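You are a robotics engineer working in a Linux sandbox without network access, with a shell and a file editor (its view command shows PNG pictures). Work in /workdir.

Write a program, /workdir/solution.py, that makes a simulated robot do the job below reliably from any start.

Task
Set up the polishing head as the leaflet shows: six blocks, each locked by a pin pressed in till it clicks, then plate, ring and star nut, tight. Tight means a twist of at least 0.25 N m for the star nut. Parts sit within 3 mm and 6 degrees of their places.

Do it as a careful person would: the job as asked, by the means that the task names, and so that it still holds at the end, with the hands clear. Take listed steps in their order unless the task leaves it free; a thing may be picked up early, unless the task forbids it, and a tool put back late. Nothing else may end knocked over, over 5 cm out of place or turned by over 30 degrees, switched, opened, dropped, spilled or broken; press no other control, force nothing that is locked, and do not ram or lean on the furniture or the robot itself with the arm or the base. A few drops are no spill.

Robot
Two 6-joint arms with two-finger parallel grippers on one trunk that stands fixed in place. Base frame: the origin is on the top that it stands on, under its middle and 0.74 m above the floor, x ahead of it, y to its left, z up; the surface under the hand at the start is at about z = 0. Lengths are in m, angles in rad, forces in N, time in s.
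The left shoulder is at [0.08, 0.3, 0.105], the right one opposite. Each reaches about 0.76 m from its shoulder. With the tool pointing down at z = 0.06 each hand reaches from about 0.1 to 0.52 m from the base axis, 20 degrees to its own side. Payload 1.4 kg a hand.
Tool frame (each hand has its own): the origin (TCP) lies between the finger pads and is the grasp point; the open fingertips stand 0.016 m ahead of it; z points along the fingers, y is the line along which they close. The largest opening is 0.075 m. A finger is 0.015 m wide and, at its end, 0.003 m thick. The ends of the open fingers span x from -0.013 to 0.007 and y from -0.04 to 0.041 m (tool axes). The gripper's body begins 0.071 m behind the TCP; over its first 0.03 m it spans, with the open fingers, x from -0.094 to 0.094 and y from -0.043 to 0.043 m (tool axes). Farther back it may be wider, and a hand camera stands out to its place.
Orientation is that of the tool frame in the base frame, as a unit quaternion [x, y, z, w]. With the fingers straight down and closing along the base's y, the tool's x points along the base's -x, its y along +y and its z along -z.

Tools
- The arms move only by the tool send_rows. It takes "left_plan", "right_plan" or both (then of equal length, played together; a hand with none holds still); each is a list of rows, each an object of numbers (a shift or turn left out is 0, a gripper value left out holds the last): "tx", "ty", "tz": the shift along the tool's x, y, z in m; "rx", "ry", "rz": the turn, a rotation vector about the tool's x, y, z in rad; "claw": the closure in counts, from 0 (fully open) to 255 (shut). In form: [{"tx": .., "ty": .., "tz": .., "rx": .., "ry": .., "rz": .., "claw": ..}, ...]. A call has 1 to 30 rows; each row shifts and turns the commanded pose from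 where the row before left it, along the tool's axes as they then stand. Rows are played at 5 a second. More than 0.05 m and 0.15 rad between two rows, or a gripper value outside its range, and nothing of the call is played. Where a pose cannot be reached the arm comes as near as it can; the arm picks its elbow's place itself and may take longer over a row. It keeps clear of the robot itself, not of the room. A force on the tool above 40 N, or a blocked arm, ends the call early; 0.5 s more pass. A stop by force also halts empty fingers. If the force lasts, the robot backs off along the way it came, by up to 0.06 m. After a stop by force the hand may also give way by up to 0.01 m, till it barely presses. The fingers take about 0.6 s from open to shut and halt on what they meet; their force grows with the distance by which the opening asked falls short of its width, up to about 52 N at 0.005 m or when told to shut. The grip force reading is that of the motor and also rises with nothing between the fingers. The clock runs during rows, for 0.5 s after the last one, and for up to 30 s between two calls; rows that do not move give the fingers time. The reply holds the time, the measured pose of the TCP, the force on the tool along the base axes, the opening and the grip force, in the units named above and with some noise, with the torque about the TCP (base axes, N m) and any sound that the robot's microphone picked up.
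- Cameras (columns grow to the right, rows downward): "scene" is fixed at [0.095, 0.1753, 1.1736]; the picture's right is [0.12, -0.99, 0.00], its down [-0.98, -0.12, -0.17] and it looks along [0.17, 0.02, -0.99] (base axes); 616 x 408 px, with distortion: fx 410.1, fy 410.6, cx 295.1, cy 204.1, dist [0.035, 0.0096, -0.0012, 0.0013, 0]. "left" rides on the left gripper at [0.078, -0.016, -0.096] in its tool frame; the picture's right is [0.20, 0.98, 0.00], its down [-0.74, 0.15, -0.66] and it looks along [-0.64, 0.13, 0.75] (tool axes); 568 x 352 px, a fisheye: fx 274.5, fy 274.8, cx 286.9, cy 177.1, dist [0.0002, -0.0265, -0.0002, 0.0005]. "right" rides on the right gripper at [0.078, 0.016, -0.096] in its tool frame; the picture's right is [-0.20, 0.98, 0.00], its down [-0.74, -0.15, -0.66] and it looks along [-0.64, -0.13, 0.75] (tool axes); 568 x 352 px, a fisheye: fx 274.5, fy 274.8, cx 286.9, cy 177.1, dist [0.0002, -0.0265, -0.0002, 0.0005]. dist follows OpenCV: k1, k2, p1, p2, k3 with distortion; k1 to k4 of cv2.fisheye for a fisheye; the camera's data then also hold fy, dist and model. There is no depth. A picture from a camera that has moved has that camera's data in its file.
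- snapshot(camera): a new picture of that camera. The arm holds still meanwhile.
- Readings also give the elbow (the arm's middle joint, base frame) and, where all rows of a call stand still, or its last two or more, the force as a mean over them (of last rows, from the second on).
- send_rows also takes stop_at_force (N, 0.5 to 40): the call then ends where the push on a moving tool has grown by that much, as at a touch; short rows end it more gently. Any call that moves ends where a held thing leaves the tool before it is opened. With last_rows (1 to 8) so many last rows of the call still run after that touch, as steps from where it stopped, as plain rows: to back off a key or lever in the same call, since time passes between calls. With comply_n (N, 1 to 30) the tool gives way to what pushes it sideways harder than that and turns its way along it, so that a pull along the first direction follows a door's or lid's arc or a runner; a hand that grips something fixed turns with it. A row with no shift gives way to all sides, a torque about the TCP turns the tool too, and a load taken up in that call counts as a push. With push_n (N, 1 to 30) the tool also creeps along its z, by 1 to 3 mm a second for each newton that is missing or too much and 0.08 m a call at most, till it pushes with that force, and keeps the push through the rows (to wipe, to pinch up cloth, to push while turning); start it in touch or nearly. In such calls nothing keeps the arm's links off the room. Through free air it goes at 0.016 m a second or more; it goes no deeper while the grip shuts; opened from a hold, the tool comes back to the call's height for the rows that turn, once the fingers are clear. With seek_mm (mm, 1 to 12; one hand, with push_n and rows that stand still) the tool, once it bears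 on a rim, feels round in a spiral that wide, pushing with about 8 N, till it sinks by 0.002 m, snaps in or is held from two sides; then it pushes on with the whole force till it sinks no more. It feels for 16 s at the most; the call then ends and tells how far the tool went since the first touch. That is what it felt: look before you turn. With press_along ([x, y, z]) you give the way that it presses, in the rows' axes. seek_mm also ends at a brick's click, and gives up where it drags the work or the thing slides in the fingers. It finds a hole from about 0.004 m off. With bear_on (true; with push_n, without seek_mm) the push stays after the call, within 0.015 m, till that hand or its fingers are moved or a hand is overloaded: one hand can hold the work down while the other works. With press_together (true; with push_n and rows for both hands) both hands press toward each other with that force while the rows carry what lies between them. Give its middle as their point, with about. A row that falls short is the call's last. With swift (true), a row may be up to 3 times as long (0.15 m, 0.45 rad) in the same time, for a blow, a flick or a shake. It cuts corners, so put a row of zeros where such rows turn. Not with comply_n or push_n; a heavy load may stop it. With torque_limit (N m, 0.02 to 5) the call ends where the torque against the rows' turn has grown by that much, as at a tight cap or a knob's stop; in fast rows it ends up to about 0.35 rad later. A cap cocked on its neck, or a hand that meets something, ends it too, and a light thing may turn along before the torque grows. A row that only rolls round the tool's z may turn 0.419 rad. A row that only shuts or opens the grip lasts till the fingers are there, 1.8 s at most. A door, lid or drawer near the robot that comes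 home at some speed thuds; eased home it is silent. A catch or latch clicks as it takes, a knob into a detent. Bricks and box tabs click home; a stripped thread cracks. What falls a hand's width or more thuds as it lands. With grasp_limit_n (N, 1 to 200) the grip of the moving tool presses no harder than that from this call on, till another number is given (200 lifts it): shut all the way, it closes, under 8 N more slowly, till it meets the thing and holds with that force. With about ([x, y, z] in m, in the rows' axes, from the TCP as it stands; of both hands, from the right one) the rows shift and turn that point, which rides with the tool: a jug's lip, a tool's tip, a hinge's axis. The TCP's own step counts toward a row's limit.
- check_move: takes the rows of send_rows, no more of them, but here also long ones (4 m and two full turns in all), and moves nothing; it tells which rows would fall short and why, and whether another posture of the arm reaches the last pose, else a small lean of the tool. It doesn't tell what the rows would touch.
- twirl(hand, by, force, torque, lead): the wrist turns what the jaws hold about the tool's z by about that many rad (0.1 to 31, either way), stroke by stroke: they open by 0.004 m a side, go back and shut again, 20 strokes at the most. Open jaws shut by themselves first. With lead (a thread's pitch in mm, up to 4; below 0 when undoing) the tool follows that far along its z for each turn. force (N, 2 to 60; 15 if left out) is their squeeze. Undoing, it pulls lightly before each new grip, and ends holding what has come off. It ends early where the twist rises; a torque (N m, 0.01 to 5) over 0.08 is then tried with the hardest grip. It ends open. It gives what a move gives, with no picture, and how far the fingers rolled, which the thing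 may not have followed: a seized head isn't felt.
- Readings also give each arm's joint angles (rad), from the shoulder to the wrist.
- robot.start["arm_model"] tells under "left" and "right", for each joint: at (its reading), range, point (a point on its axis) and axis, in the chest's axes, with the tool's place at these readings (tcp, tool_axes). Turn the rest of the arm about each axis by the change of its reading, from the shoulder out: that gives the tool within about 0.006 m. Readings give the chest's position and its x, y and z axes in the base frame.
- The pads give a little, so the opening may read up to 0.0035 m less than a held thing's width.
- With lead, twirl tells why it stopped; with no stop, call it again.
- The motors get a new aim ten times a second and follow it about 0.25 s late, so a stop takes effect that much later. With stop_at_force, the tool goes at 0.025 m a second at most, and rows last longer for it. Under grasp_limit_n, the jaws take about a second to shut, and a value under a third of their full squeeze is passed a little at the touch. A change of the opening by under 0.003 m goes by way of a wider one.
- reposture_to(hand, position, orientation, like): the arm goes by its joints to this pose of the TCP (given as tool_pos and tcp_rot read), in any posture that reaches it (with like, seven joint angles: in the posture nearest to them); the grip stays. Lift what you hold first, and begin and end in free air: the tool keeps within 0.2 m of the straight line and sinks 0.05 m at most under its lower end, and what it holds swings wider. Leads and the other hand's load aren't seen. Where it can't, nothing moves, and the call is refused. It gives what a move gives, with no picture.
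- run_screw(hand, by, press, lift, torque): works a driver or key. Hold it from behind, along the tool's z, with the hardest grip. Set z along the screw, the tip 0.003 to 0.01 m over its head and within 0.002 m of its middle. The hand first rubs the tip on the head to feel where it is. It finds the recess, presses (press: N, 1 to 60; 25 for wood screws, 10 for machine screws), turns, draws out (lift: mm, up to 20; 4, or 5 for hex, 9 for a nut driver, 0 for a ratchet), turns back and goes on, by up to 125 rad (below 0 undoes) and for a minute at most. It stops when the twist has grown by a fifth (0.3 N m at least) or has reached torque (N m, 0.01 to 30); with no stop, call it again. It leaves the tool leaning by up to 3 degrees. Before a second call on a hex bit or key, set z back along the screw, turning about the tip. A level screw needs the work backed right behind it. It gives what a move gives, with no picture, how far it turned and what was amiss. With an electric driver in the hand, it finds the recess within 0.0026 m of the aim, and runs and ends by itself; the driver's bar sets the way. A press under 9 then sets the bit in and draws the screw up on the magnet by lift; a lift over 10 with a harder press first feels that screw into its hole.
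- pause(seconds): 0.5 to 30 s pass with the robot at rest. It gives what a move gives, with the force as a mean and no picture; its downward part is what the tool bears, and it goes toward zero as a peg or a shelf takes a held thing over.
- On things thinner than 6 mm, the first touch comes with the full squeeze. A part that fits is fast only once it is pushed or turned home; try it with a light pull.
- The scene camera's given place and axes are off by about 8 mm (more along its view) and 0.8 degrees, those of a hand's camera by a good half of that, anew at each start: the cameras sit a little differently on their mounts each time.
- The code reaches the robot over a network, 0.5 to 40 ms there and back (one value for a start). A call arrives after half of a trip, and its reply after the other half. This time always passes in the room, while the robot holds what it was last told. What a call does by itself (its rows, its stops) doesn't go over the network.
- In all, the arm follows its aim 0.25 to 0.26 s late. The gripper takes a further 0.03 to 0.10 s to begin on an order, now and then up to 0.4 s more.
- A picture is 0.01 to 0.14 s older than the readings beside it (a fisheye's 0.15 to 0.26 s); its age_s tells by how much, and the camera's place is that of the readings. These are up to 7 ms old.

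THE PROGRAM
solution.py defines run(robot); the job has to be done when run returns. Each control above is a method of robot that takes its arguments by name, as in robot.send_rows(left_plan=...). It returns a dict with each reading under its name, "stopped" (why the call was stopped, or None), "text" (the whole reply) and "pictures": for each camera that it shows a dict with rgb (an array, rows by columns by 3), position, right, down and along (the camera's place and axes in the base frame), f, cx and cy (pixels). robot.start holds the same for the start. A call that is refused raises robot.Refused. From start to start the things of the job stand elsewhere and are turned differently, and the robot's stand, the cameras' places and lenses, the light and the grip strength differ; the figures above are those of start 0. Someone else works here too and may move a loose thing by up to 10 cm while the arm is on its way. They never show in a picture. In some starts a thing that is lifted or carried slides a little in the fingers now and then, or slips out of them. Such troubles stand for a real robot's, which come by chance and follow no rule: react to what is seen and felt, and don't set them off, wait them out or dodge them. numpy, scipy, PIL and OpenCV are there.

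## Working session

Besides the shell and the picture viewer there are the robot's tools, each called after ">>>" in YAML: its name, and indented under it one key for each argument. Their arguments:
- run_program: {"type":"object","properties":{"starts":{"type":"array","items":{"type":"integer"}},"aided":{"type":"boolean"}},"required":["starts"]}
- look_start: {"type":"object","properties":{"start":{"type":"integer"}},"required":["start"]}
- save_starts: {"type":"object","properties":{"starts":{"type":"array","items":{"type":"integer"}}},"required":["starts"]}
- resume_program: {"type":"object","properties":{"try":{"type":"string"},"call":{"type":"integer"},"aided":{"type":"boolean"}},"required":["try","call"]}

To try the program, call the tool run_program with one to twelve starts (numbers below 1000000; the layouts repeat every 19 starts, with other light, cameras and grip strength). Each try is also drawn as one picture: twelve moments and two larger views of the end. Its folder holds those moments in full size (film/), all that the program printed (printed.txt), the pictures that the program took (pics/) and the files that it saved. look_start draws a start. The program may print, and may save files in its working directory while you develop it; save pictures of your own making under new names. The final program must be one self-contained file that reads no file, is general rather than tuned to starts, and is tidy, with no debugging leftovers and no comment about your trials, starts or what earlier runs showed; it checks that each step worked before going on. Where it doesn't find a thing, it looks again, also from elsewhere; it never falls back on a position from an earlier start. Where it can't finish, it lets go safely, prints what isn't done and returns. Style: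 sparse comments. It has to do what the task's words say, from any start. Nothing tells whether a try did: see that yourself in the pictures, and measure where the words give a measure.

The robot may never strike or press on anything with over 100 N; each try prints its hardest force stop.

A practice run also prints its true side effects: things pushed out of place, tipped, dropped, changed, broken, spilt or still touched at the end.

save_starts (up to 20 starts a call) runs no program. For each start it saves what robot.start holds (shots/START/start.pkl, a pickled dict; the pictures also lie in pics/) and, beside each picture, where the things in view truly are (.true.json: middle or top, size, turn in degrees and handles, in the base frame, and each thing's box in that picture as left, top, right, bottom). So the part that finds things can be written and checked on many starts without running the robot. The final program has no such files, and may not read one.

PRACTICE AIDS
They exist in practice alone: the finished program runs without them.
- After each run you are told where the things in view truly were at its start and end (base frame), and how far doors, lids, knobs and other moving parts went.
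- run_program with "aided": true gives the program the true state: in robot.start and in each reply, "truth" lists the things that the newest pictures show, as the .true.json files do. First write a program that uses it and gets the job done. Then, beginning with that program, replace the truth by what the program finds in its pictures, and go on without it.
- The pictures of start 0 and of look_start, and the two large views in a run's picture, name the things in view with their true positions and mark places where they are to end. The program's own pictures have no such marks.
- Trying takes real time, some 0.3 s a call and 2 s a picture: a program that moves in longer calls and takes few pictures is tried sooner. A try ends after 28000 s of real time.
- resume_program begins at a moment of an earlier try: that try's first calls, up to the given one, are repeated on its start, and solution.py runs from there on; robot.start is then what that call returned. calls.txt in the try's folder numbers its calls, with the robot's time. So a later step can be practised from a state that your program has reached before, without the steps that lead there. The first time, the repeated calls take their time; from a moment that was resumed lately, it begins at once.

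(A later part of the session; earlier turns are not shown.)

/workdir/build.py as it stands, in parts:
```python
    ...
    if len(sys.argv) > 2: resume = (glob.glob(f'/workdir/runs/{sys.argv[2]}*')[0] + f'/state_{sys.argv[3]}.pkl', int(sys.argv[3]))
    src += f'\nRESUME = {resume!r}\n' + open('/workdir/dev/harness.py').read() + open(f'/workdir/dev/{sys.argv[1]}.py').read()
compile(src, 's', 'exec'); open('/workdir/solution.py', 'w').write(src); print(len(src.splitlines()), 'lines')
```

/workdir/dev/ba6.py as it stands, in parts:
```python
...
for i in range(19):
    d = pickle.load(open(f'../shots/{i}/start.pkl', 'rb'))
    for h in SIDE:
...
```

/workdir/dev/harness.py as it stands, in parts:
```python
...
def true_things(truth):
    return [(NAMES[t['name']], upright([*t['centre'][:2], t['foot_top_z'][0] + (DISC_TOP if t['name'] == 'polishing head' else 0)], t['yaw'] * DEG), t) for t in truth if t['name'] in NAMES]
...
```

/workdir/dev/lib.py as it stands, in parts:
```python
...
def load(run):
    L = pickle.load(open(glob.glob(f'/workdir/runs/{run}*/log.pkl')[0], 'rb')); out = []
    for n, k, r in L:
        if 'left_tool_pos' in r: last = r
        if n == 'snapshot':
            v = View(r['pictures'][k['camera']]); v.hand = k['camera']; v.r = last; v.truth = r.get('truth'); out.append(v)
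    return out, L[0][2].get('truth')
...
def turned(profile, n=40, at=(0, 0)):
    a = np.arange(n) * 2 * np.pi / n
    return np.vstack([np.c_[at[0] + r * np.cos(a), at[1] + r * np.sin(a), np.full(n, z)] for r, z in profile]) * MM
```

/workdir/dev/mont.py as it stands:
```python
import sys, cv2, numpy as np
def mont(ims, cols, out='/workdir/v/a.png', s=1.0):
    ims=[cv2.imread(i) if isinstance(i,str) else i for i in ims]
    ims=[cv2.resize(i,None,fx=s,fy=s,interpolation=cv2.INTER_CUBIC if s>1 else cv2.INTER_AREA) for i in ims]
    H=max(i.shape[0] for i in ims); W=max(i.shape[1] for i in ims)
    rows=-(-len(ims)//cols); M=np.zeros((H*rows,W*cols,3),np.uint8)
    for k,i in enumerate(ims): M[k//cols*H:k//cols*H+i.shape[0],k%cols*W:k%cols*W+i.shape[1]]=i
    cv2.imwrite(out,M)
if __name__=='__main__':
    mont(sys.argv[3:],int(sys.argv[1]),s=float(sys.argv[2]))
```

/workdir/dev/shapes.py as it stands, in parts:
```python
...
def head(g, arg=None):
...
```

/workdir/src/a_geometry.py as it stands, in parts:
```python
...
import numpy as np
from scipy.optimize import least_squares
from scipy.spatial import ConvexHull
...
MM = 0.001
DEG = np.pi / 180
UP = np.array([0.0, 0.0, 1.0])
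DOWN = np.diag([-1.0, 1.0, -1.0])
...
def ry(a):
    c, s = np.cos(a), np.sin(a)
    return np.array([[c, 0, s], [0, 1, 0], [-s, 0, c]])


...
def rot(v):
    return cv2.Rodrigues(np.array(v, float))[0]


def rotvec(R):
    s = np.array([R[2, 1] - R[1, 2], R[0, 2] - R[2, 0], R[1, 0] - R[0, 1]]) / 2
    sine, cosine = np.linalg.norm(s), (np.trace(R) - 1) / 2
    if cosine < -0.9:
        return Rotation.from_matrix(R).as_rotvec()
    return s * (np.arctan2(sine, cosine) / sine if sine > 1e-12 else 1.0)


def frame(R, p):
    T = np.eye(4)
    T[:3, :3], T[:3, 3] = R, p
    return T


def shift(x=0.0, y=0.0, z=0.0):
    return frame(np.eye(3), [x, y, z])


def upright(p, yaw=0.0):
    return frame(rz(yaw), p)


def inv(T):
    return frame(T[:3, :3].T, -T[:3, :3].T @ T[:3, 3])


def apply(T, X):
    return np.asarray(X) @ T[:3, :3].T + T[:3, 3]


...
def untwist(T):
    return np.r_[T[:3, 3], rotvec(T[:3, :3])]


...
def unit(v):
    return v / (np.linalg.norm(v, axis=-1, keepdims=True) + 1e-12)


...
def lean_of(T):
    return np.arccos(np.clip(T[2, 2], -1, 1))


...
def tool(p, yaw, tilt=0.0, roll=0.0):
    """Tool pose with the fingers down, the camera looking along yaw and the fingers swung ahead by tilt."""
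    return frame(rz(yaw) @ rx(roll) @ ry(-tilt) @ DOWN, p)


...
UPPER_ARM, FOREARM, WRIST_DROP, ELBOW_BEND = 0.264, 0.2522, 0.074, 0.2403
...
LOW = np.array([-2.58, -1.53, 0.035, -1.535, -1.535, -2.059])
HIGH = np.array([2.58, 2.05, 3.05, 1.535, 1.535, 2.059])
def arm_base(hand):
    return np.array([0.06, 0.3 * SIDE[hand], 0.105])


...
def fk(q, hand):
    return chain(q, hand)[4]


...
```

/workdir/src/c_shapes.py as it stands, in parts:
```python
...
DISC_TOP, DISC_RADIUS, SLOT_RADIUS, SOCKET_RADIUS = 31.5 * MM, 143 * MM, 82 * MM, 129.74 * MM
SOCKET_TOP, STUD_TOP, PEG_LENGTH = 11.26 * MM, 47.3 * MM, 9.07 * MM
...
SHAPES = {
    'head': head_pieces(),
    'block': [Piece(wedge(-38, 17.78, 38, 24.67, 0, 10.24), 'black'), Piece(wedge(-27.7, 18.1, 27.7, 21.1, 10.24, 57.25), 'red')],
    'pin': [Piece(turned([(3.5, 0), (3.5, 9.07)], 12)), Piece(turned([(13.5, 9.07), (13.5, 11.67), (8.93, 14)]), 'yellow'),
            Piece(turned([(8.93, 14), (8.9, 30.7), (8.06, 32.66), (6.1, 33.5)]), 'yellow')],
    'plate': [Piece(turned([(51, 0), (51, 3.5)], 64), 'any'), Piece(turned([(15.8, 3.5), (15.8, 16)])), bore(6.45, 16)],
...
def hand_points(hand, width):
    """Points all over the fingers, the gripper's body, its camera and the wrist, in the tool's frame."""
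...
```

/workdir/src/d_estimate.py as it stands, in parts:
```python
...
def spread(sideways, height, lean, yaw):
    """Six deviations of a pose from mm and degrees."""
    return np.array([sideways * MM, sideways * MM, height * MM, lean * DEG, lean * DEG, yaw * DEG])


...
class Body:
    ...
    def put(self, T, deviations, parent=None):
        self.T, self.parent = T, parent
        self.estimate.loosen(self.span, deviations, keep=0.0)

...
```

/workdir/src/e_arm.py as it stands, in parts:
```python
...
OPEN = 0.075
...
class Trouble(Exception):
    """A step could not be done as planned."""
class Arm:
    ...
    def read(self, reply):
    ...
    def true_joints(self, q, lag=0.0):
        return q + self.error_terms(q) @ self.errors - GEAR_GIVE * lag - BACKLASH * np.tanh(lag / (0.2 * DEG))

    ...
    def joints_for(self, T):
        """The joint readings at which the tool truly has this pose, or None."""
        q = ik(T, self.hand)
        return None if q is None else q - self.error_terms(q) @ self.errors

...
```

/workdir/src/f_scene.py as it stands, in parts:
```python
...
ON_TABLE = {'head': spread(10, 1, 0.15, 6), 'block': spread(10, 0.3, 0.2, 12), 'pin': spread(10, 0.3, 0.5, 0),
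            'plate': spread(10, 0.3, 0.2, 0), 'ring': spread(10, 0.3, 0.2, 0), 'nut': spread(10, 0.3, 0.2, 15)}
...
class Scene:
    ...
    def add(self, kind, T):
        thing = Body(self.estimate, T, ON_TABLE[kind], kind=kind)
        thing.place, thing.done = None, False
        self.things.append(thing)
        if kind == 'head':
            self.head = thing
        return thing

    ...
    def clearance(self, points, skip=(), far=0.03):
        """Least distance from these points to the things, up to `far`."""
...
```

>>> resume_program:
  try: "runs/009_start0"
  call: 115

```text
start 0: the program ran to its end; ended at 113 s after 42 calls; force stops 0; side effects: ph block0 is still touched; picture: runs/012_start0/film.png
truly, at the start (base frame, m): polishing head middle [0.336, 0.141, 0.04], turned -85.0 degrees; abrasive block middle [0.255, 0.341, 0.029], turned 178.0 degrees; abrasive block middle [0.133, 0.468, 0.029], turned 149.0 degrees; abrasive block middle [0.264, 0.606, 0.029], turned 96.0 degrees; abrasive block middle [0.408, 0.356, 0.029], turned 40.0 degrees; abrasive block middle [0.347, 0.472, 0.029], turned -40.0 degrees; abrasive block middle [0.462, 0.475, 0.029], turned 94.0 degrees; clamp plate middle [0.438, -0.139, 0.008], turned -13.0 degrees; water ring middle [0.468, -0.241, 0.006], turned -103.0 degrees; lock pin middle [0.179, -0.07, 0.021], turned -109.0 degrees; lock pin middle [0.161, -0.121, 0.021], turned -109.0 degrees; lock pin middle [0.292, -0.329, 0.017], turned -169.0 degrees; lock pin middle [0.23, -0.088, 0.021], turned -109.0 degrees; lock pin middle [0.212, -0.139, 0.021], turned -109.0 degrees; lock pin middle [0.315, -0.252, 0.017], turned 117.0 degrees; star nut middle [0.403, -0.335, 0.008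], turned -25.0 degrees
truly, at the end (base frame, m): polishing head middle [0.336, 0.141, 0.04], turned -85.0 degrees; abrasive block middle [0.261, 0.178, 0.079], turned 155.0 degrees; abrasive block middle [0.133, 0.468, 0.029], turned 149.0 degrees; abrasive block middle [0.264, 0.606, 0.029], turned 96.0 degrees; abrasive block middle [0.408, 0.356, 0.029], turned 40.0 degrees; abrasive block middle [0.347, 0.472, 0.029], turned -40.0 degrees; abrasive block middle [0.462, 0.475, 0.029], turned 94.0 degrees; clamp plate middle [0.438, -0.139, 0.008], turned -13.0 degrees; water ring middle [0.468, -0.241, 0.006], turned -103.0 degrees; lock pin middle [0.179, -0.07, 0.021], turned -109.0 degrees; lock pin middle [0.161, -0.121, 0.021], turned -109.0 degrees; lock pin middle [0.292, -0.329, 0.017], turned -169.0 degrees; lock pin middle [0.23, -0.088, 0.021], turned -109.0 degrees; lock pin middle [0.212, -0.139, 0.021], turned -109.0 degrees; lock pin middle [0.315, -0.252, 0.017], turned 117.0 degrees; star nut middle [0.403, -0.335, 0.008], turned -25.0 degrees
seen 80.1 toe [  9.4   0.4   9.9  -0.3 -12.    0.3] lag [ 0.22  0.39 -1.38  1.45 -0.66 -0.58] F [-4.7  1.7 -4. ]
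settled 84.3 toe [ 10.5   2.7  13.2   0.3 -12.1  -0.1] lag [ 0.35 -1.39 -0.98  1.31  0.06 -0.23] F [-0.1 -0.7 -4.4]
down 85.7 toe [ 10.7   2.3   9.5   0.4 -11.1  -0.1] lag [ 0.02 -0.26  1.57 -1.39  0.68  0.53] F [ 4.2 -1.8  4.2]
in 87.2 toe [ 10.9   3.    8.5   0.1 -13.8  -0.9] lag [ 0.54  1.53 -0.54 -5.49  0.81 -0.04] F [-6.7  1.7  3.7]
half 89.9 toe [ 6.7  3.5  9.5  0.7 -6.5 -0.4] lag [-0.22  0.07  1.42 -5.01  1.27  0.73] F [1.1 0.3 6.2]
flat 92.2 toe [ 6.   3.5 11.7  0.9 -0.  -0.1] lag [-0.31  1.06  2.61 -4.99  1.44  0.55] F [ 1.7  0.1 13.6]
  [141] look left 0.5s he0:0.91/1 bl1:0.91/3 pi9:1.00/0 bl4:1.00/0 pi12:0.85/0 bl5:0.97/0 pi13:0.90/0 bl6:1.00/0 pl7:0.97/1
seen 92.2 toe [ 7.   2.4  9.4  0.6 -0.9 -0.1] lag [-0.31  1.06  2.61 -4.99  1.44  0.55] F [ 1.7  0.1 13.6]
press 93.8 toe [ 6.9  1.7  9.3  0.6 -0.7  0.1] lag [ 0.17  1.25  1.86 -0.56 -0.32 -0.54] F [-0.7 -0.3  8.5]
up 95.7 toe [10.4  0.9 25.8  0.4 -1.5  0.2] lag [-0.23 -1.3  -1.47  0.54  0.29  0.44] F [ 0.2  1.1 -5.9]
hover 98.0 toe [  9.1  -3.    9.2  -0.  -12.2   0.2] lag [-0.02  0.29 -1.29  1.37 -0.48 -0.37] F [-4.6  1.7 -5.3]
  [146] look left 0.5s he0:0.96/1 bl1:0.95/2 pi9:0.92/0! bl4:1.00/0 pi12:0.81/0 bl5:0.94/0 pi13:0.75/0! bl6:1.00/0 pl7:1.00/0
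seen 98.0 toe [  9.3  -1.9   9.5  -0.  -12.7   0.2] lag [-0.02  0.29 -1.29  1.37 -0.48 -0.37] F [-4.6  1.7 -5.3]
settled 102.2 toe [ 11.7  -1.3  12.1   0.1 -12.2   0. ] lag [-0.27 -1.21  0.65  0.77 -0.67  0.71] F [ 5.3 -2.2 -1.1]
down 103.5 toe [ 12.9  -1.1   1.3   0.2 -12.1   0.1] lag [-0.31 -0.53  0.65 -0.6   0.6   0.2 ] F [ 2.5 -0.3 -1. ]
in 105.0 toe [  3.4   0.1   0.8   0.2 -13.    0. ] lag [ 0.36  0.67 -1.13 -1.53  0.72 -0.67] F [-5.3  1.6 -2. ]
half 107.6 toe [-1.3  0.8  2.   0.8 -5.9  0.1] lag [-0.34 -1.11  0.95 -2.45  1.2   0.49] F [ 2.3 -1.3  1.7]
flat 109.7 toe [-0.5  0.8  2.1  0.8  0.2  0.1] lag [-0.33 -0.32  1.55 -2.07  1.44  0.39] F [ 2.3 -2.1  5.2]
  [155] look left 0.5s he0:0.94/1 bl1:0.96/1 bl4:1.00/0 pi12:0.83/0 bl5:1.00/0 pi13:0.91/0! bl6:0.98/0 pl7:1.00/1
seen 109.7 toe [-0.6 -0.5  1.2  0.8 -0.3  0.2] lag [-0.33 -0.32  1.55 -2.07  1.44  0.39] F [ 2.3 -2.1  5.2]
press 111.2 toe [-1.  -1.1  1.5  0.6 -0.2  0.3] lag [ 0.23  0.7   1.64  0.38 -0.4  -0.57] F [-0.1 -1.9  5.2]
up 112.9 toe [ 2.  -1.9 17.7  0.5 -1.   0.3] lag [-0.31 -1.53 -1.28  0.53  0.41  0.55] F [ 0.   0.  -6.1]
END calls 157 sim 112.9 real 80 waiting 76
```

```bash
cd /workdir; head -24 runs/012_start0/printed.txt | cut -c1-180
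```

```text
hover 62.6 toe [ 10.   -0.5   9.2  -0.3 -12.3   0.1] lag [ 0.24  0.35 -1.34  1.45 -0.7  -0.64] F [-3.5  1.7 -4. ]
  [118] look left 0.6s he0:0.96/3 bl1:0.97/1 pi9:1.00/0! bl4:1.00/0 pi12:0.88/0 bl5:0.96/1 pi13:0.91/0! bl6:0.98/0 pl7:1.00/1
seen 62.6 toe [  6.5   0.3   8.6  -0.4 -11.5  -0.2] lag [ 0.24  0.35 -1.34  1.45 -0.7  -0.64] F [-3.5  1.7 -4. ]
settled 66.9 toe [ 11.4   0.4  13.2   0.2 -11.8   0.2] lag [ 0.26 -1.41 -1.28  1.15  0.73 -0.09] F [-0.5 -0.6 -4.5]
down 68.2 toe [ 12.6   1.    0.3   0.1 -12.3   0. ] lag [-0.16  0.8   0.77 -0.62  0.56 -0.63] F [ 2.2 -0.2  3.4]
in 69.8 toe [  0.5   1.7  -0.1   0.  -12.5  -0.1] lag [ 0.48  0.59 -1.22 -0.86  0.57 -0.67] F [-4.5  2.2 -3.1]
half 72.1 toe [-1.5  0.8  0.8  0.4 -6.   0.3] lag [-0.32 -1.36  0.93 -2.4   0.84  0.33] F [ 3.3 -1.5  0.4]
flat 74.5 toe [-0.7  1.1  2.3  0.4  0.3  0.2] lag [-0.28 -0.43  1.53 -2.18  0.91  0.35] F [ 2.7 -2.9  5.4]
  [127] look left 0.5s he0:0.92/1 bl1:0.88/0 bl4:1.00/0 pi12:0.83/0 bl5:0.93/0 pi13:0.82/0! bl6:1.00/0 pl7:0.97/1
seen 74.5 toe [-1.   0.4  1.7  0.3  0.3  0. ] lag [-0.28 -0.43  1.53 -2.18  0.91  0.35] F [ 2.7 -2.9  5.4]
press 75.9 toe [-1.3  0.2  2.   0.3  0.4  0.1] lag [ 0.22  0.64  1.61  0.2  -0.37 -0.5 ] F [ 1.  -3.3  6.3]
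up 77.8 toe [ 2.6 -1.2 18.3  0.  -0.6  0.3] lag [-0.31 -1.43 -1.37  0.41  0.3   0.43] F [ 0.7  1.  -5.7]
hover 80.1 toe [ 10.2   0.7   9.2  -0.2 -12.2   0.1] lag [ 0.22  0.39 -1.38  1.45 -0.66 -0.58] F [-4.7  1.7 -4. ]
  [132] look left 0.5s he0:0.95/1 bl1:0.97/0 pi9:0.93/0 bl4:1.00/0 pi12:0.92/0 bl5:0.94/0 pi13:0.83/0! bl6:1.00/0 pl7:1.00/0
seen 80.1 toe [  9.4   0.4   9.9  -0.3 -12.    0.3] lag [ 0.22  0.39 -1.38  1.45 -0.66 -0.58] F [-4.7  1.7 -4. ]
settled 84.3 toe [ 10.5   2.7  13.2   0.3 -12.1  -0.1] lag [ 0.35 -1.39 -0.98  1.31  0.06 -0.23] F [-0.1 -0.7 -4.4]
down 85.7 toe [ 10.7   2.3   9.5   0.4 -11.1  -0.1] lag [ 0.02 -0.26  1.57 -1.39  0.68  0.53] F [ 4.2 -1.8  4.2]
in 87.2 toe [ 10.9   3.    8.5   0.1 -13.8  -0.9] lag [ 0.54  1.53 -0.54 -5.49  0.81 -0.04] F [-6.7  1.7  3.7]
half 89.9 toe [ 6.7  3.5  9.5  0.7 -6.5 -0.4] lag [-0.22  0.07  1.42 -5.01  1.27  0.73] F [1.1 0.3 6.2]
flat 92.2 toe [ 6.   3.5 11.7  0.9 -0.  -0.1] lag [-0.31  1.06  2.61 -4.99  1.44  0.55] F [ 1.7  0.1 13.6]
  [141] look left 0.5s he0:0.91/1 bl1:0.91/3 pi9:1.00/0 bl4:1.00/0 pi12:0.85/0 bl5:0.97/0 pi13:0.90/0 bl6:1.00/0 pl7:0.97/1
seen 92.2 toe [ 7.   2.4  9.4  0.6 -0.9 -0.1] lag [-0.31  1.06  2.61 -4.99  1.44  0.55] F [ 1.7  0.1 13.6]
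press 93.8 toe [ 6.9  1.7  9.3  0.6 -0.7  0.1] lag [ 0.17  1.25  1.86 -0.56 -0.32 -0.54] F [-0.7 -0.3  8.5]
up 95.7 toe [10.4  0.9 25.8  0.4 -1.5  0.2] lag [-0.23 -1.3  -1.47  0.54  0.29  0.44] F [ 0.2  1.1 -5.9]
```

```bash
cd /workdir; cat > src/g_plan.py <<'E'
# ---------------------------------------------------------------- grips and ways

PAD = np.array([1.0, 0.0, 9.0]) * MM
TOE = np.array([-38.0, 0.0, 0.0]) * MM
TRAVEL_HEIGHT = 0.112
TURNS = {'block': [0.0], 'nut': np.arange(6) * 60 * DEG}
ANY_TURN = np.arange(36) * 10 * DEG
RELAY_COST = 8.0


def places(kind):
    """Where the things of a kind belong, in the head's frame."""
    if kind in ('block', 'pin'):
        seat = shift(SLOT_RADIUS) if kind == 'block' else shift(SOCKET_RADIUS, 0, SOCKET_TOP - PEG_LENGTH)
        return [upright([0, 0, 0], k * 60 * DEG) @ seat for k in range(6)]
    return [shift(0, 0, {'plate': 10.2, 'ring': 26.2, 'nut': 37.0}[kind] * MM)]


def toe_down(out, height, angle):
    """A block's pose in its slot, drawn outward and standing on the edge of its narrow end (mm, mm, degrees)."""
    return shift(out * MM, 0, height * MM) @ frame(ry(-angle * DEG), TOE) @ shift(*-TOE)


@functools.cache
def grips(kind):
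    """Tool poses in a thing's frame, each with the width that it grips."""
    heights, holds, tilts = {
        'block': ([38], [(0, 40), (90, 55.4), (180, 40), (270, 55.4)], (-25, -12, 0, 10, 20, 30)),
        'pin': ([24, 29], [(0, 17.8)], (-12, 0, 8, 15, 22, 30)),
        'plate': ([12.5], [(0, 31.6)], (0, 8, 15, 22, 30)),
        'ring': ([10], [(0, 40)], (-12, 0, 8, 15, 22, 30)),
        'nut': ([10.5], [(0, 37.8)], (-12, 0, 8, 15, 22, 30)),
    }[kind]
    return [SimpleNamespace(T=tool([0, 0, height * MM], yaw * DEG, tilt * DEG) @ shift(*-PAD), width=width * MM,
                            cost=((tilt - 8) / 25) ** 2 + 0.3 * heights.index(height))
            for height in heights for yaw, width in holds for tilt in tilts]


@functools.cache
def load_points(kind):
    points = []
    for piece in SHAPES[kind]:
        corners = piece.points[::1 if len(piece.points) < 10 else 3]
        pairs = itertools.combinations(corners, 2) if len(corners) == 8 else []
        points += [corners] + [np.linspace(a, b, 8) for a, b in pairs]
    return np.vstack(points)


def body_gap(arm, q):
    """Room between the hand and the robot's own base and pole, both as read and as it truly stands."""
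    T, base = fk(q, arm.hand), arm_base(arm.hand)[:2]
    if min(np.linalg.norm(T[:2, 3] - base), np.linalg.norm(T[:2, 3])) > 0.27:
        return 0.1
    gaps = []
    for pose, slack in ((T, 0.0), (fk(arm.true_joints(q), arm.hand), 0.012)):
        X = apply(pose, hand_points(arm.hand, OPEN)[::2])
        gaps += [slack + (np.linalg.norm(X[:, :2] - base, axis=1) - 0.078 + np.maximum(X[:, 2] - 0.15, 0)).min(),
                 slack + (np.linalg.norm(X[:, :2], axis=1) - np.where(X[:, 2] < 0.07, 0.08, 0.055)).min()]
    return min(gaps)


def strain(arm, T):
    """How awkward the arm's posture is for a tool pose; infinite where it cannot take it."""
    q = arm.joints_for(T)
    if q is None:
        return np.inf
    room = np.minimum(q - LOW, HIGH - q)
    room[2] = min(room[2], (q[2] - ELBOW_BEND - 12 * DEG) / 2)
    if room.min() < 2.5 * DEG or body_gap(arm, q) < 0:
        return np.inf
    return 3 * np.exp(-room / (6 * DEG)).sum() + 0.15 * q[5] ** 2 + q[4] ** 2


def ladder(arm, T, height, upright_for=0.02):
    """Poses rising from T. Higher up the tool leans as far as it must to stay in reach."""
    poses, lean = [T], 0.0
    outward = T[:3, 3] - arm_base(arm.hand)
    axis = unit(np.cross(outward, UP))
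    for rise in np.linspace(0, height, int(height / 0.012) + 2)[1:]:
        for change in sorted(np.arange(-9, 9.1, 1.5) * DEG, key=abs) if rise > upright_for else [0.0]:
            pose = frame(rot((lean + change) * axis) @ T[:3, :3], T[:3, 3] + rise * UP)
            if strain(arm, pose) < np.inf:
                poses.append(pose)
                lean += change
                break
        else:
            return None
    return poses


class Planner:
    def __init__(self, scene):
        self.scene, self.barred = scene, []

    def way_up(self, arm, thing, T, hold, width, loaded):
        way = ladder(arm, T, max(0.03, TRAVEL_HEIGHT - (T @ inv(hold))[2, 3]))
        moving = hand_points(arm.hand, width)
        if loaded:
            moving = np.vstack([moving, apply(inv(hold), load_points(thing.kind))])
        if way and all(self.scene.clearance(apply(P, moving), [thing, self.scene.head], 0.004) > 0.5 * MM for P in way[1:]):
            return way

    def stance(self, arm, thing, at, hold, width, entry=None, near=None):
        """The best tool pose for a thing at a pose, held as `hold` says, with the ways in and out."""
        if np.linalg.norm(at[:2, 3] - arm_base(arm.hand)[:2]) > 0.66:
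            return None
        width, options, best = round(min(width, OPEN), 3), [], None
        for turn in TURNS.get(thing.kind, ANY_TURN) if entry is None or thing.kind == 'block' else ANY_TURN:
            pose = at @ upright([0, 0, 0], turn)
            T = pose @ hold
            cost = strain(arm, T)
            if entry is not None and cost < np.inf:
                cost = max(cost, *(strain(arm, pose @ step @ hold) for step in entry))
            if near is not None:
                cost += 3 * np.linalg.norm(rotvec(near[:3, :3].T @ T[:3, :3]))
            if not any(arm is other and np.linalg.norm(untwist(inv(T) @ P) / spread(15, 15, 6, 12)) < 1 for other, P in self.barred):
                options.append((cost, pose))
        for cost, pose in sorted(options, key=lambda option: option[0]):
            limit = best.cost if best else np.inf
            if cost >= limit:
                break
            T = pose @ hold
            X = apply(T, hand_points(arm.hand, width))
            gap = self.scene.clearance(X, [thing], 0.012)
            cost += 4 * np.exp(-gap / (3 * MM))
            if gap < 0.5 * MM or X[:, 2].min() < MM or cost >= limit:
                continue
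            way_out = self.way_up(arm, thing, T, hold, width, entry is None)
            way_in = way_out if entry is None else way_out and self.way_up(arm, thing, pose @ entry[0] @ hold, hold, width, True)
            if way_in:
                best = SimpleNamespace(cost=cost, T=T, pose=pose, way_in=way_in, way_out=way_out, gap=gap, width=width)
        return best

    def taking(self, arm, thing, grip, at=None, near=None):
        options = []
        for play, extra in ((0.026, 0.0), (0.012, 1.0)):
            found = self.stance(arm, thing, thing.pose if at is None else at, grip.T, grip.width + play, near=near)
            if found:
                found.cost += extra
                options.append(found)
                if found.gap > 5 * MM:
                    break
        return min(options, key=lambda found: found.cost, default=None)

    def fitting(self, arm, thing, place, hold, width):
        entry = {'block': [toe_down(22, 13, 14), toe_down(0, 2, 12)], 'pin': [shift(0, 0, PEG_LENGTH + 3 * MM)]}
        entry = entry.get(thing.kind, [shift(0, 0, STUD_TOP + 3 * MM - place[2, 3])])
        return self.stance(arm, thing, self.scene.head.pose @ place, hold, width + 0.007, entry)

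    def next_move(self, kind):
        """The thing to move next, its arm and grip, and its goal: a place on the head or a spot on the way there."""
        things = [thing for thing in self.scene.things if thing.kind == kind and thing.place is None]
        taken = [thing.place for thing in self.scene.things if thing.kind == kind]
        free = [k for k in range(len(places(kind))) if k not in taken]
        if not things:
            return None
        hands = list(itertools.product(self.scene.arms.values(), grips(kind)))

        def costs(stances):
            return np.array([found.cost + grip.cost / 2 if found else np.inf for found, (_, grip) in zip(stances, hands)])

        take = np.array([costs([self.taking(arm, thing, grip) for arm, grip in hands]) for thing in things])
        fit = np.array([costs([self.fitting(arm, things[0], places(kind)[k], grip.T, grip.width) for arm, grip in hands]) for k in free])
        direct = take[:, None] + fit[None]
        relayed = take.min(1)[:, None] + fit.min(1)[None] + RELAY_COST
        total = np.minimum(direct.min(2), relayed)
        pairs = [pair for pair in zip(*linear_sum_assignment(np.minimum(total, 3 * RELAY_COST + 20))) if total[pair] < np.inf]
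        pairs.sort(key=lambda pair: (relayed[pair] < direct[pair].min(), -fit[pair[1]].min()))
        for i, j in pairs:
            if relayed[i, j] < direct[i, j].min():
                move = self.relay(things[i], [hands[k] for k in np.argsort(take[i])[:4] if take[i, k] < take[i].min() + 2],
                                  [hands[k] for k in np.argsort(fit[j])[:4] if fit[j, k] < fit[j].min() + 2])
                if move:
                    return move
            if direct[i, j].min() < np.inf:
                arm, grip = hands[direct[i, j].argmin()]
                return SimpleNamespace(thing=things[i], arm=arm, grip=grip, place=free[j], spot=None)

    def free_spots(self, thing):
        others = [other for other in self.scene.things if other is not thing]
        radius = np.linalg.norm(load_points(thing.kind)[:, :2], axis=1).max()
        disc = turned([(0, 6), (radius / MM / 2, 6), (radius / MM, 6), (radius / MM, 25)], 12)
        for x, y in itertools.product(np.arange(0.1, 0.5, 0.02), np.arange(-0.5, 0.6, 0.02)):
            room = min(np.hypot(x, y) - 0.09, np.hypot(x - 0.06, abs(y) - 0.3) - 0.13, np.hypot(*self.scene.head.pose[:2, 3] - [x, y]) - DISC_RADIUS) - radius
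            if room > 0.012:
                room = min(room, self.scene.clearance(disc + [x, y, 0], [thing], 0.035))
                if room > 0.012 and others:
                    yield np.array([x, y, 0.0]), 3 * np.exp(-(room - 0.012) / 0.008)

    def relay(self, thing, givers, takers):
        """A spot on the table where one of the first grips can leave the thing for one of the second."""
        def rough(hands, at):
            def turns(arm):
                outward = at[:3, 3] - arm_base(arm.hand)
                return [0.0] if thing.kind == 'block' else np.arctan2(outward[1], outward[0]) + np.array([0, -1.4, 1.4])
            return min(strain(arm, at @ upright([0, 0, 0], turn) @ grip.T) for arm, grip in hands for turn in turns(arm))

        spots = []
        for p, cost in self.free_spots(thing):
            reach = [min(np.linalg.norm(p[:2] - arm_base(arm.hand)[:2]) for arm, _ in hands) for hands in (givers, takers)]
            if max(reach) < 0.58:
                spots.append((cost + sum(((r - 0.33) / 0.12) ** 2 for r in reach) + np.linalg.norm(p - thing.pose[:3, 3]), cost, p))
        options = []
        for _, cost, p in sorted(spots, key=lambda spot: spot[0])[:25 if thing.kind == 'block' else 80]:
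            for yaw in np.arange(12) * 30 * DEG if thing.kind == 'block' else [0.0]:
                at = upright(p, yaw)
                options.append((cost + rough(givers, at) + rough(takers, at), cost, at))
        best = None
        for estimate, cost, at in sorted(options, key=lambda option: option[0])[:12]:
            if estimate >= (best.cost if best else np.inf):
                break
            give, take = ([(found.cost, arm, grip) for arm, grip in hands for found in [self.taking(arm, thing, grip, at)] if found]
                          for hands in (givers, takers))
            if give and take:
                first, arm, grip = min(give, key=lambda option: option[0])
                cost += first + min(option[0] for option in take)
                if cost < (best.cost if best else np.inf):
                    best = SimpleNamespace(thing=thing, arm=arm, grip=grip, place=None, spot=at, cost=cost)
        return best

    def route(self, arm, start, goal):
        """A joint path that keeps the hand and its load clear of everything."""
        moving = hand_points(arm.hand, round(arm.width, 3))
        if arm.held:
            moving = np.vstack([moving, apply(arm.held.T, load_points(arm.held.kind))])
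        middle = (start + goal) / 2
        detours = [[]] + [[np.r_[middle[0], lift, elbow, np.pi - lift - elbow - 0.3, middle[4:]]] for lift, elbow in ((0.15, 1.5), (0.0, 1.35))]
        for detour in detours:
            corners, path = [start] + detour + [goal], []
            for a, b in zip(corners, corners[1:]):
                n = int(np.max(abs(b - a) / [0.07, 0.07, 0.08, 0.09, 0.09, 0.11])) + 2
                path += [a + (b - a) * (1 - np.cos(angle)) / 2 for angle in np.linspace(0, np.pi, n + 1)[1:]]
            gaps = []
            for q in [start] + path:
                X = apply(fk(arm.true_joints(q), arm.hand), moving)
                gaps.append(min(self.scene.clearance(X, [arm.held], 0.015), X[:, 2].min(), body_gap(arm, q) + 0.012))
            if min(gaps) >= min(0.012, gaps[0], gaps[-1]):
                return path
        raise Trouble(f'no clear way for the {arm.hand} arm')
E
sed -i 's/^from scipy.optimize import least_squares/from scipy.optimize import least_squares, linear_sum_assignment/' src/a_geometry.py
cd dev; cat > plansim.py <<'E'
from lib import *
class Rb: pass
RESUME=None; exec(open('harness.py').read())
LAY=pickle.load(open('lay.pkl','rb'))
rng=np.random.default_rng(int(os.environ.get('SEED',0)))
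for i in map(int,sys.argv[1:]):
    rb=Rb(); rb.start=pickle.load(open(f'../shots/{i}/start.pkl','rb'))
    sc=Scene(rb); pl=Planner(sc)
    for a in sc.arms.values(): a.errors[:6]=rng.normal(size=6)*1.5*DEG
    for kind,T,t in true_things(LAY[i]): sc.add(kind,T)
    t0=time.time(); out=[]
    for kind in ('block','pin','plate','ring','nut'):
        for step in range(14):
            if not any(t.kind==kind and t.place is None for t in sc.things): break
            m=pl.next_move(kind)
            if m is None: out.append(f'**{kind} STUCK**'); break
            tilt=round(np.degrees(lean_of(m.grip.T@frame(DOWN,[0,0,0]))))
            if m.spot is not None: m.thing.put(m.spot,ON_TABLE[kind]); out.append(f'{kind[:2]}{m.arm.hand[0].upper()}{tilt}>relay({m.spot[0,3]:.2f},{m.spot[1,3]:.2f})')
            else:
                f=pl.fitting(m.arm,m.thing,places(kind)[m.place],m.grip.T,m.grip.width)
                m.thing.put(places(kind)[m.place],ON_TABLE[kind],sc.head); m.thing.place=m.place; out.append(f'{kind[:2]}{m.arm.hand[0].upper()}{tilt}:{f.cost:.1f}/{f.gap*1000:.0f}')
    print(i,f'{time.time()-t0:.0f}s',*out,flush=True)
E
export OMP_NUM_THREADS=1 OPENBLAS_NUM_THREADS=1; (python3 plansim.py 0 1 2 3 > o1.txt 2>&1 &  python3 plansim.py 10 11 13 16 > o2.txt 2>&1; wait); cat o1.txt o2.txt
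```

```text
0 94s blL10:0.3/12 blL10:0.3/12 blL10:0.3/12 blL10:0.2/12 blL0:0.4/12 blL10:0.2/12 piR30:3.1/1 piL15:0.7/6 piL0:0.6/9 piR30:0.9/5 piL8:0.5/8 piL8:0.5/8 plR30:0.6/7 riR30:0.5/7 nuR30:1.9/3
1 82s blL10:0.5/12 blL10:0.3/12 blL20:0.1/12 blL10:0.2/12 blL25:3.5/3 blL10:0.2/12 piL30:2.2/2 piL15:0.8/6 piL8:0.9/8 piL8:0.6/8 piR30:0.8/5 piL8:0.6/8 plR30:1.1/7 riR30:0.8/7 nuR30:2.1/3
2 77s blL20:0.3/12 blL10:0.6/12 blL10:0.2/12 blL10:0.2/12 blL20:0.2/12 blL20:0.2/12 piR0:1.1/6 piR15:1.5/6 piR8:0.7/8 piR8:0.7/8 plR15:0.3/8 riR15:0.4/7 nuR8:1.3/4
3 83s blL10:0.2/12 blL10:0.2/12 blL10:0.2/12 blL10:0.3/12 blL10:0.3/12 blL10:0.2/12 piL30:3.5/1 piL15:0.7/6 piR30:1.0/5 piL0:0.5/9 piL8:0.5/8 piL8:0.5/8 plL22:0.3/8 riR30:0.6/7 nuR30:2.0/3
10 106s blL20:0.6/12 blL20:0.5/12 blL20:0.2/12 blL20:0.2/12 blL10:0.4/12 blL20:0.6/12 piR22:1.7/4 piR15:1.9/6 piR15:1.0/6 piL8:1.0/8 piR0:0.9/9 piR8:0.8/8 plR15:0.3/8 riR15:0.4/7 nuR8:1.4/4
11 77s blL20:0.4/12 blL20:0.4/12 blL20:0.4/12 blL20:0.2/12 blL20:0.2/12 blL10:0.4/12 piR30:3.6/1 piL15:1.8/6 piR0:1.5/9 piR0:1.1/6 piL30:1.2/5 piR30:0.8/5 plR22:0.4/8 riR22:0.5/7 nuR22:1.6/3
13 60s blL10:0.5/12 blL0:0.5/12 blL10:0.2/12 blL10:0.1/12 blL10:0.1/12 **block STUCK** piL8:0.5/8 piL8:0.5/8 piL15:0.5/8 piL8:0.4/8 piL8:0.4/8 plL22:0.3/8 riL22:0.4/7 nuL15:1.4/3
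16 94s blL20:0.3/12 blL20:0.6/12 blL20:0.6/12 blL10:0.5/12 blR20:0.2/12 blL20:0.2/12 piR30:0.8/5 piR15:0.8/6 piR0:0.7/9 piR15:0.9/6 piR0:0.6/9 piR8:0.6/8 plR15:0.3/8 riR15:0.4/7 nuR8:1.2/4
```

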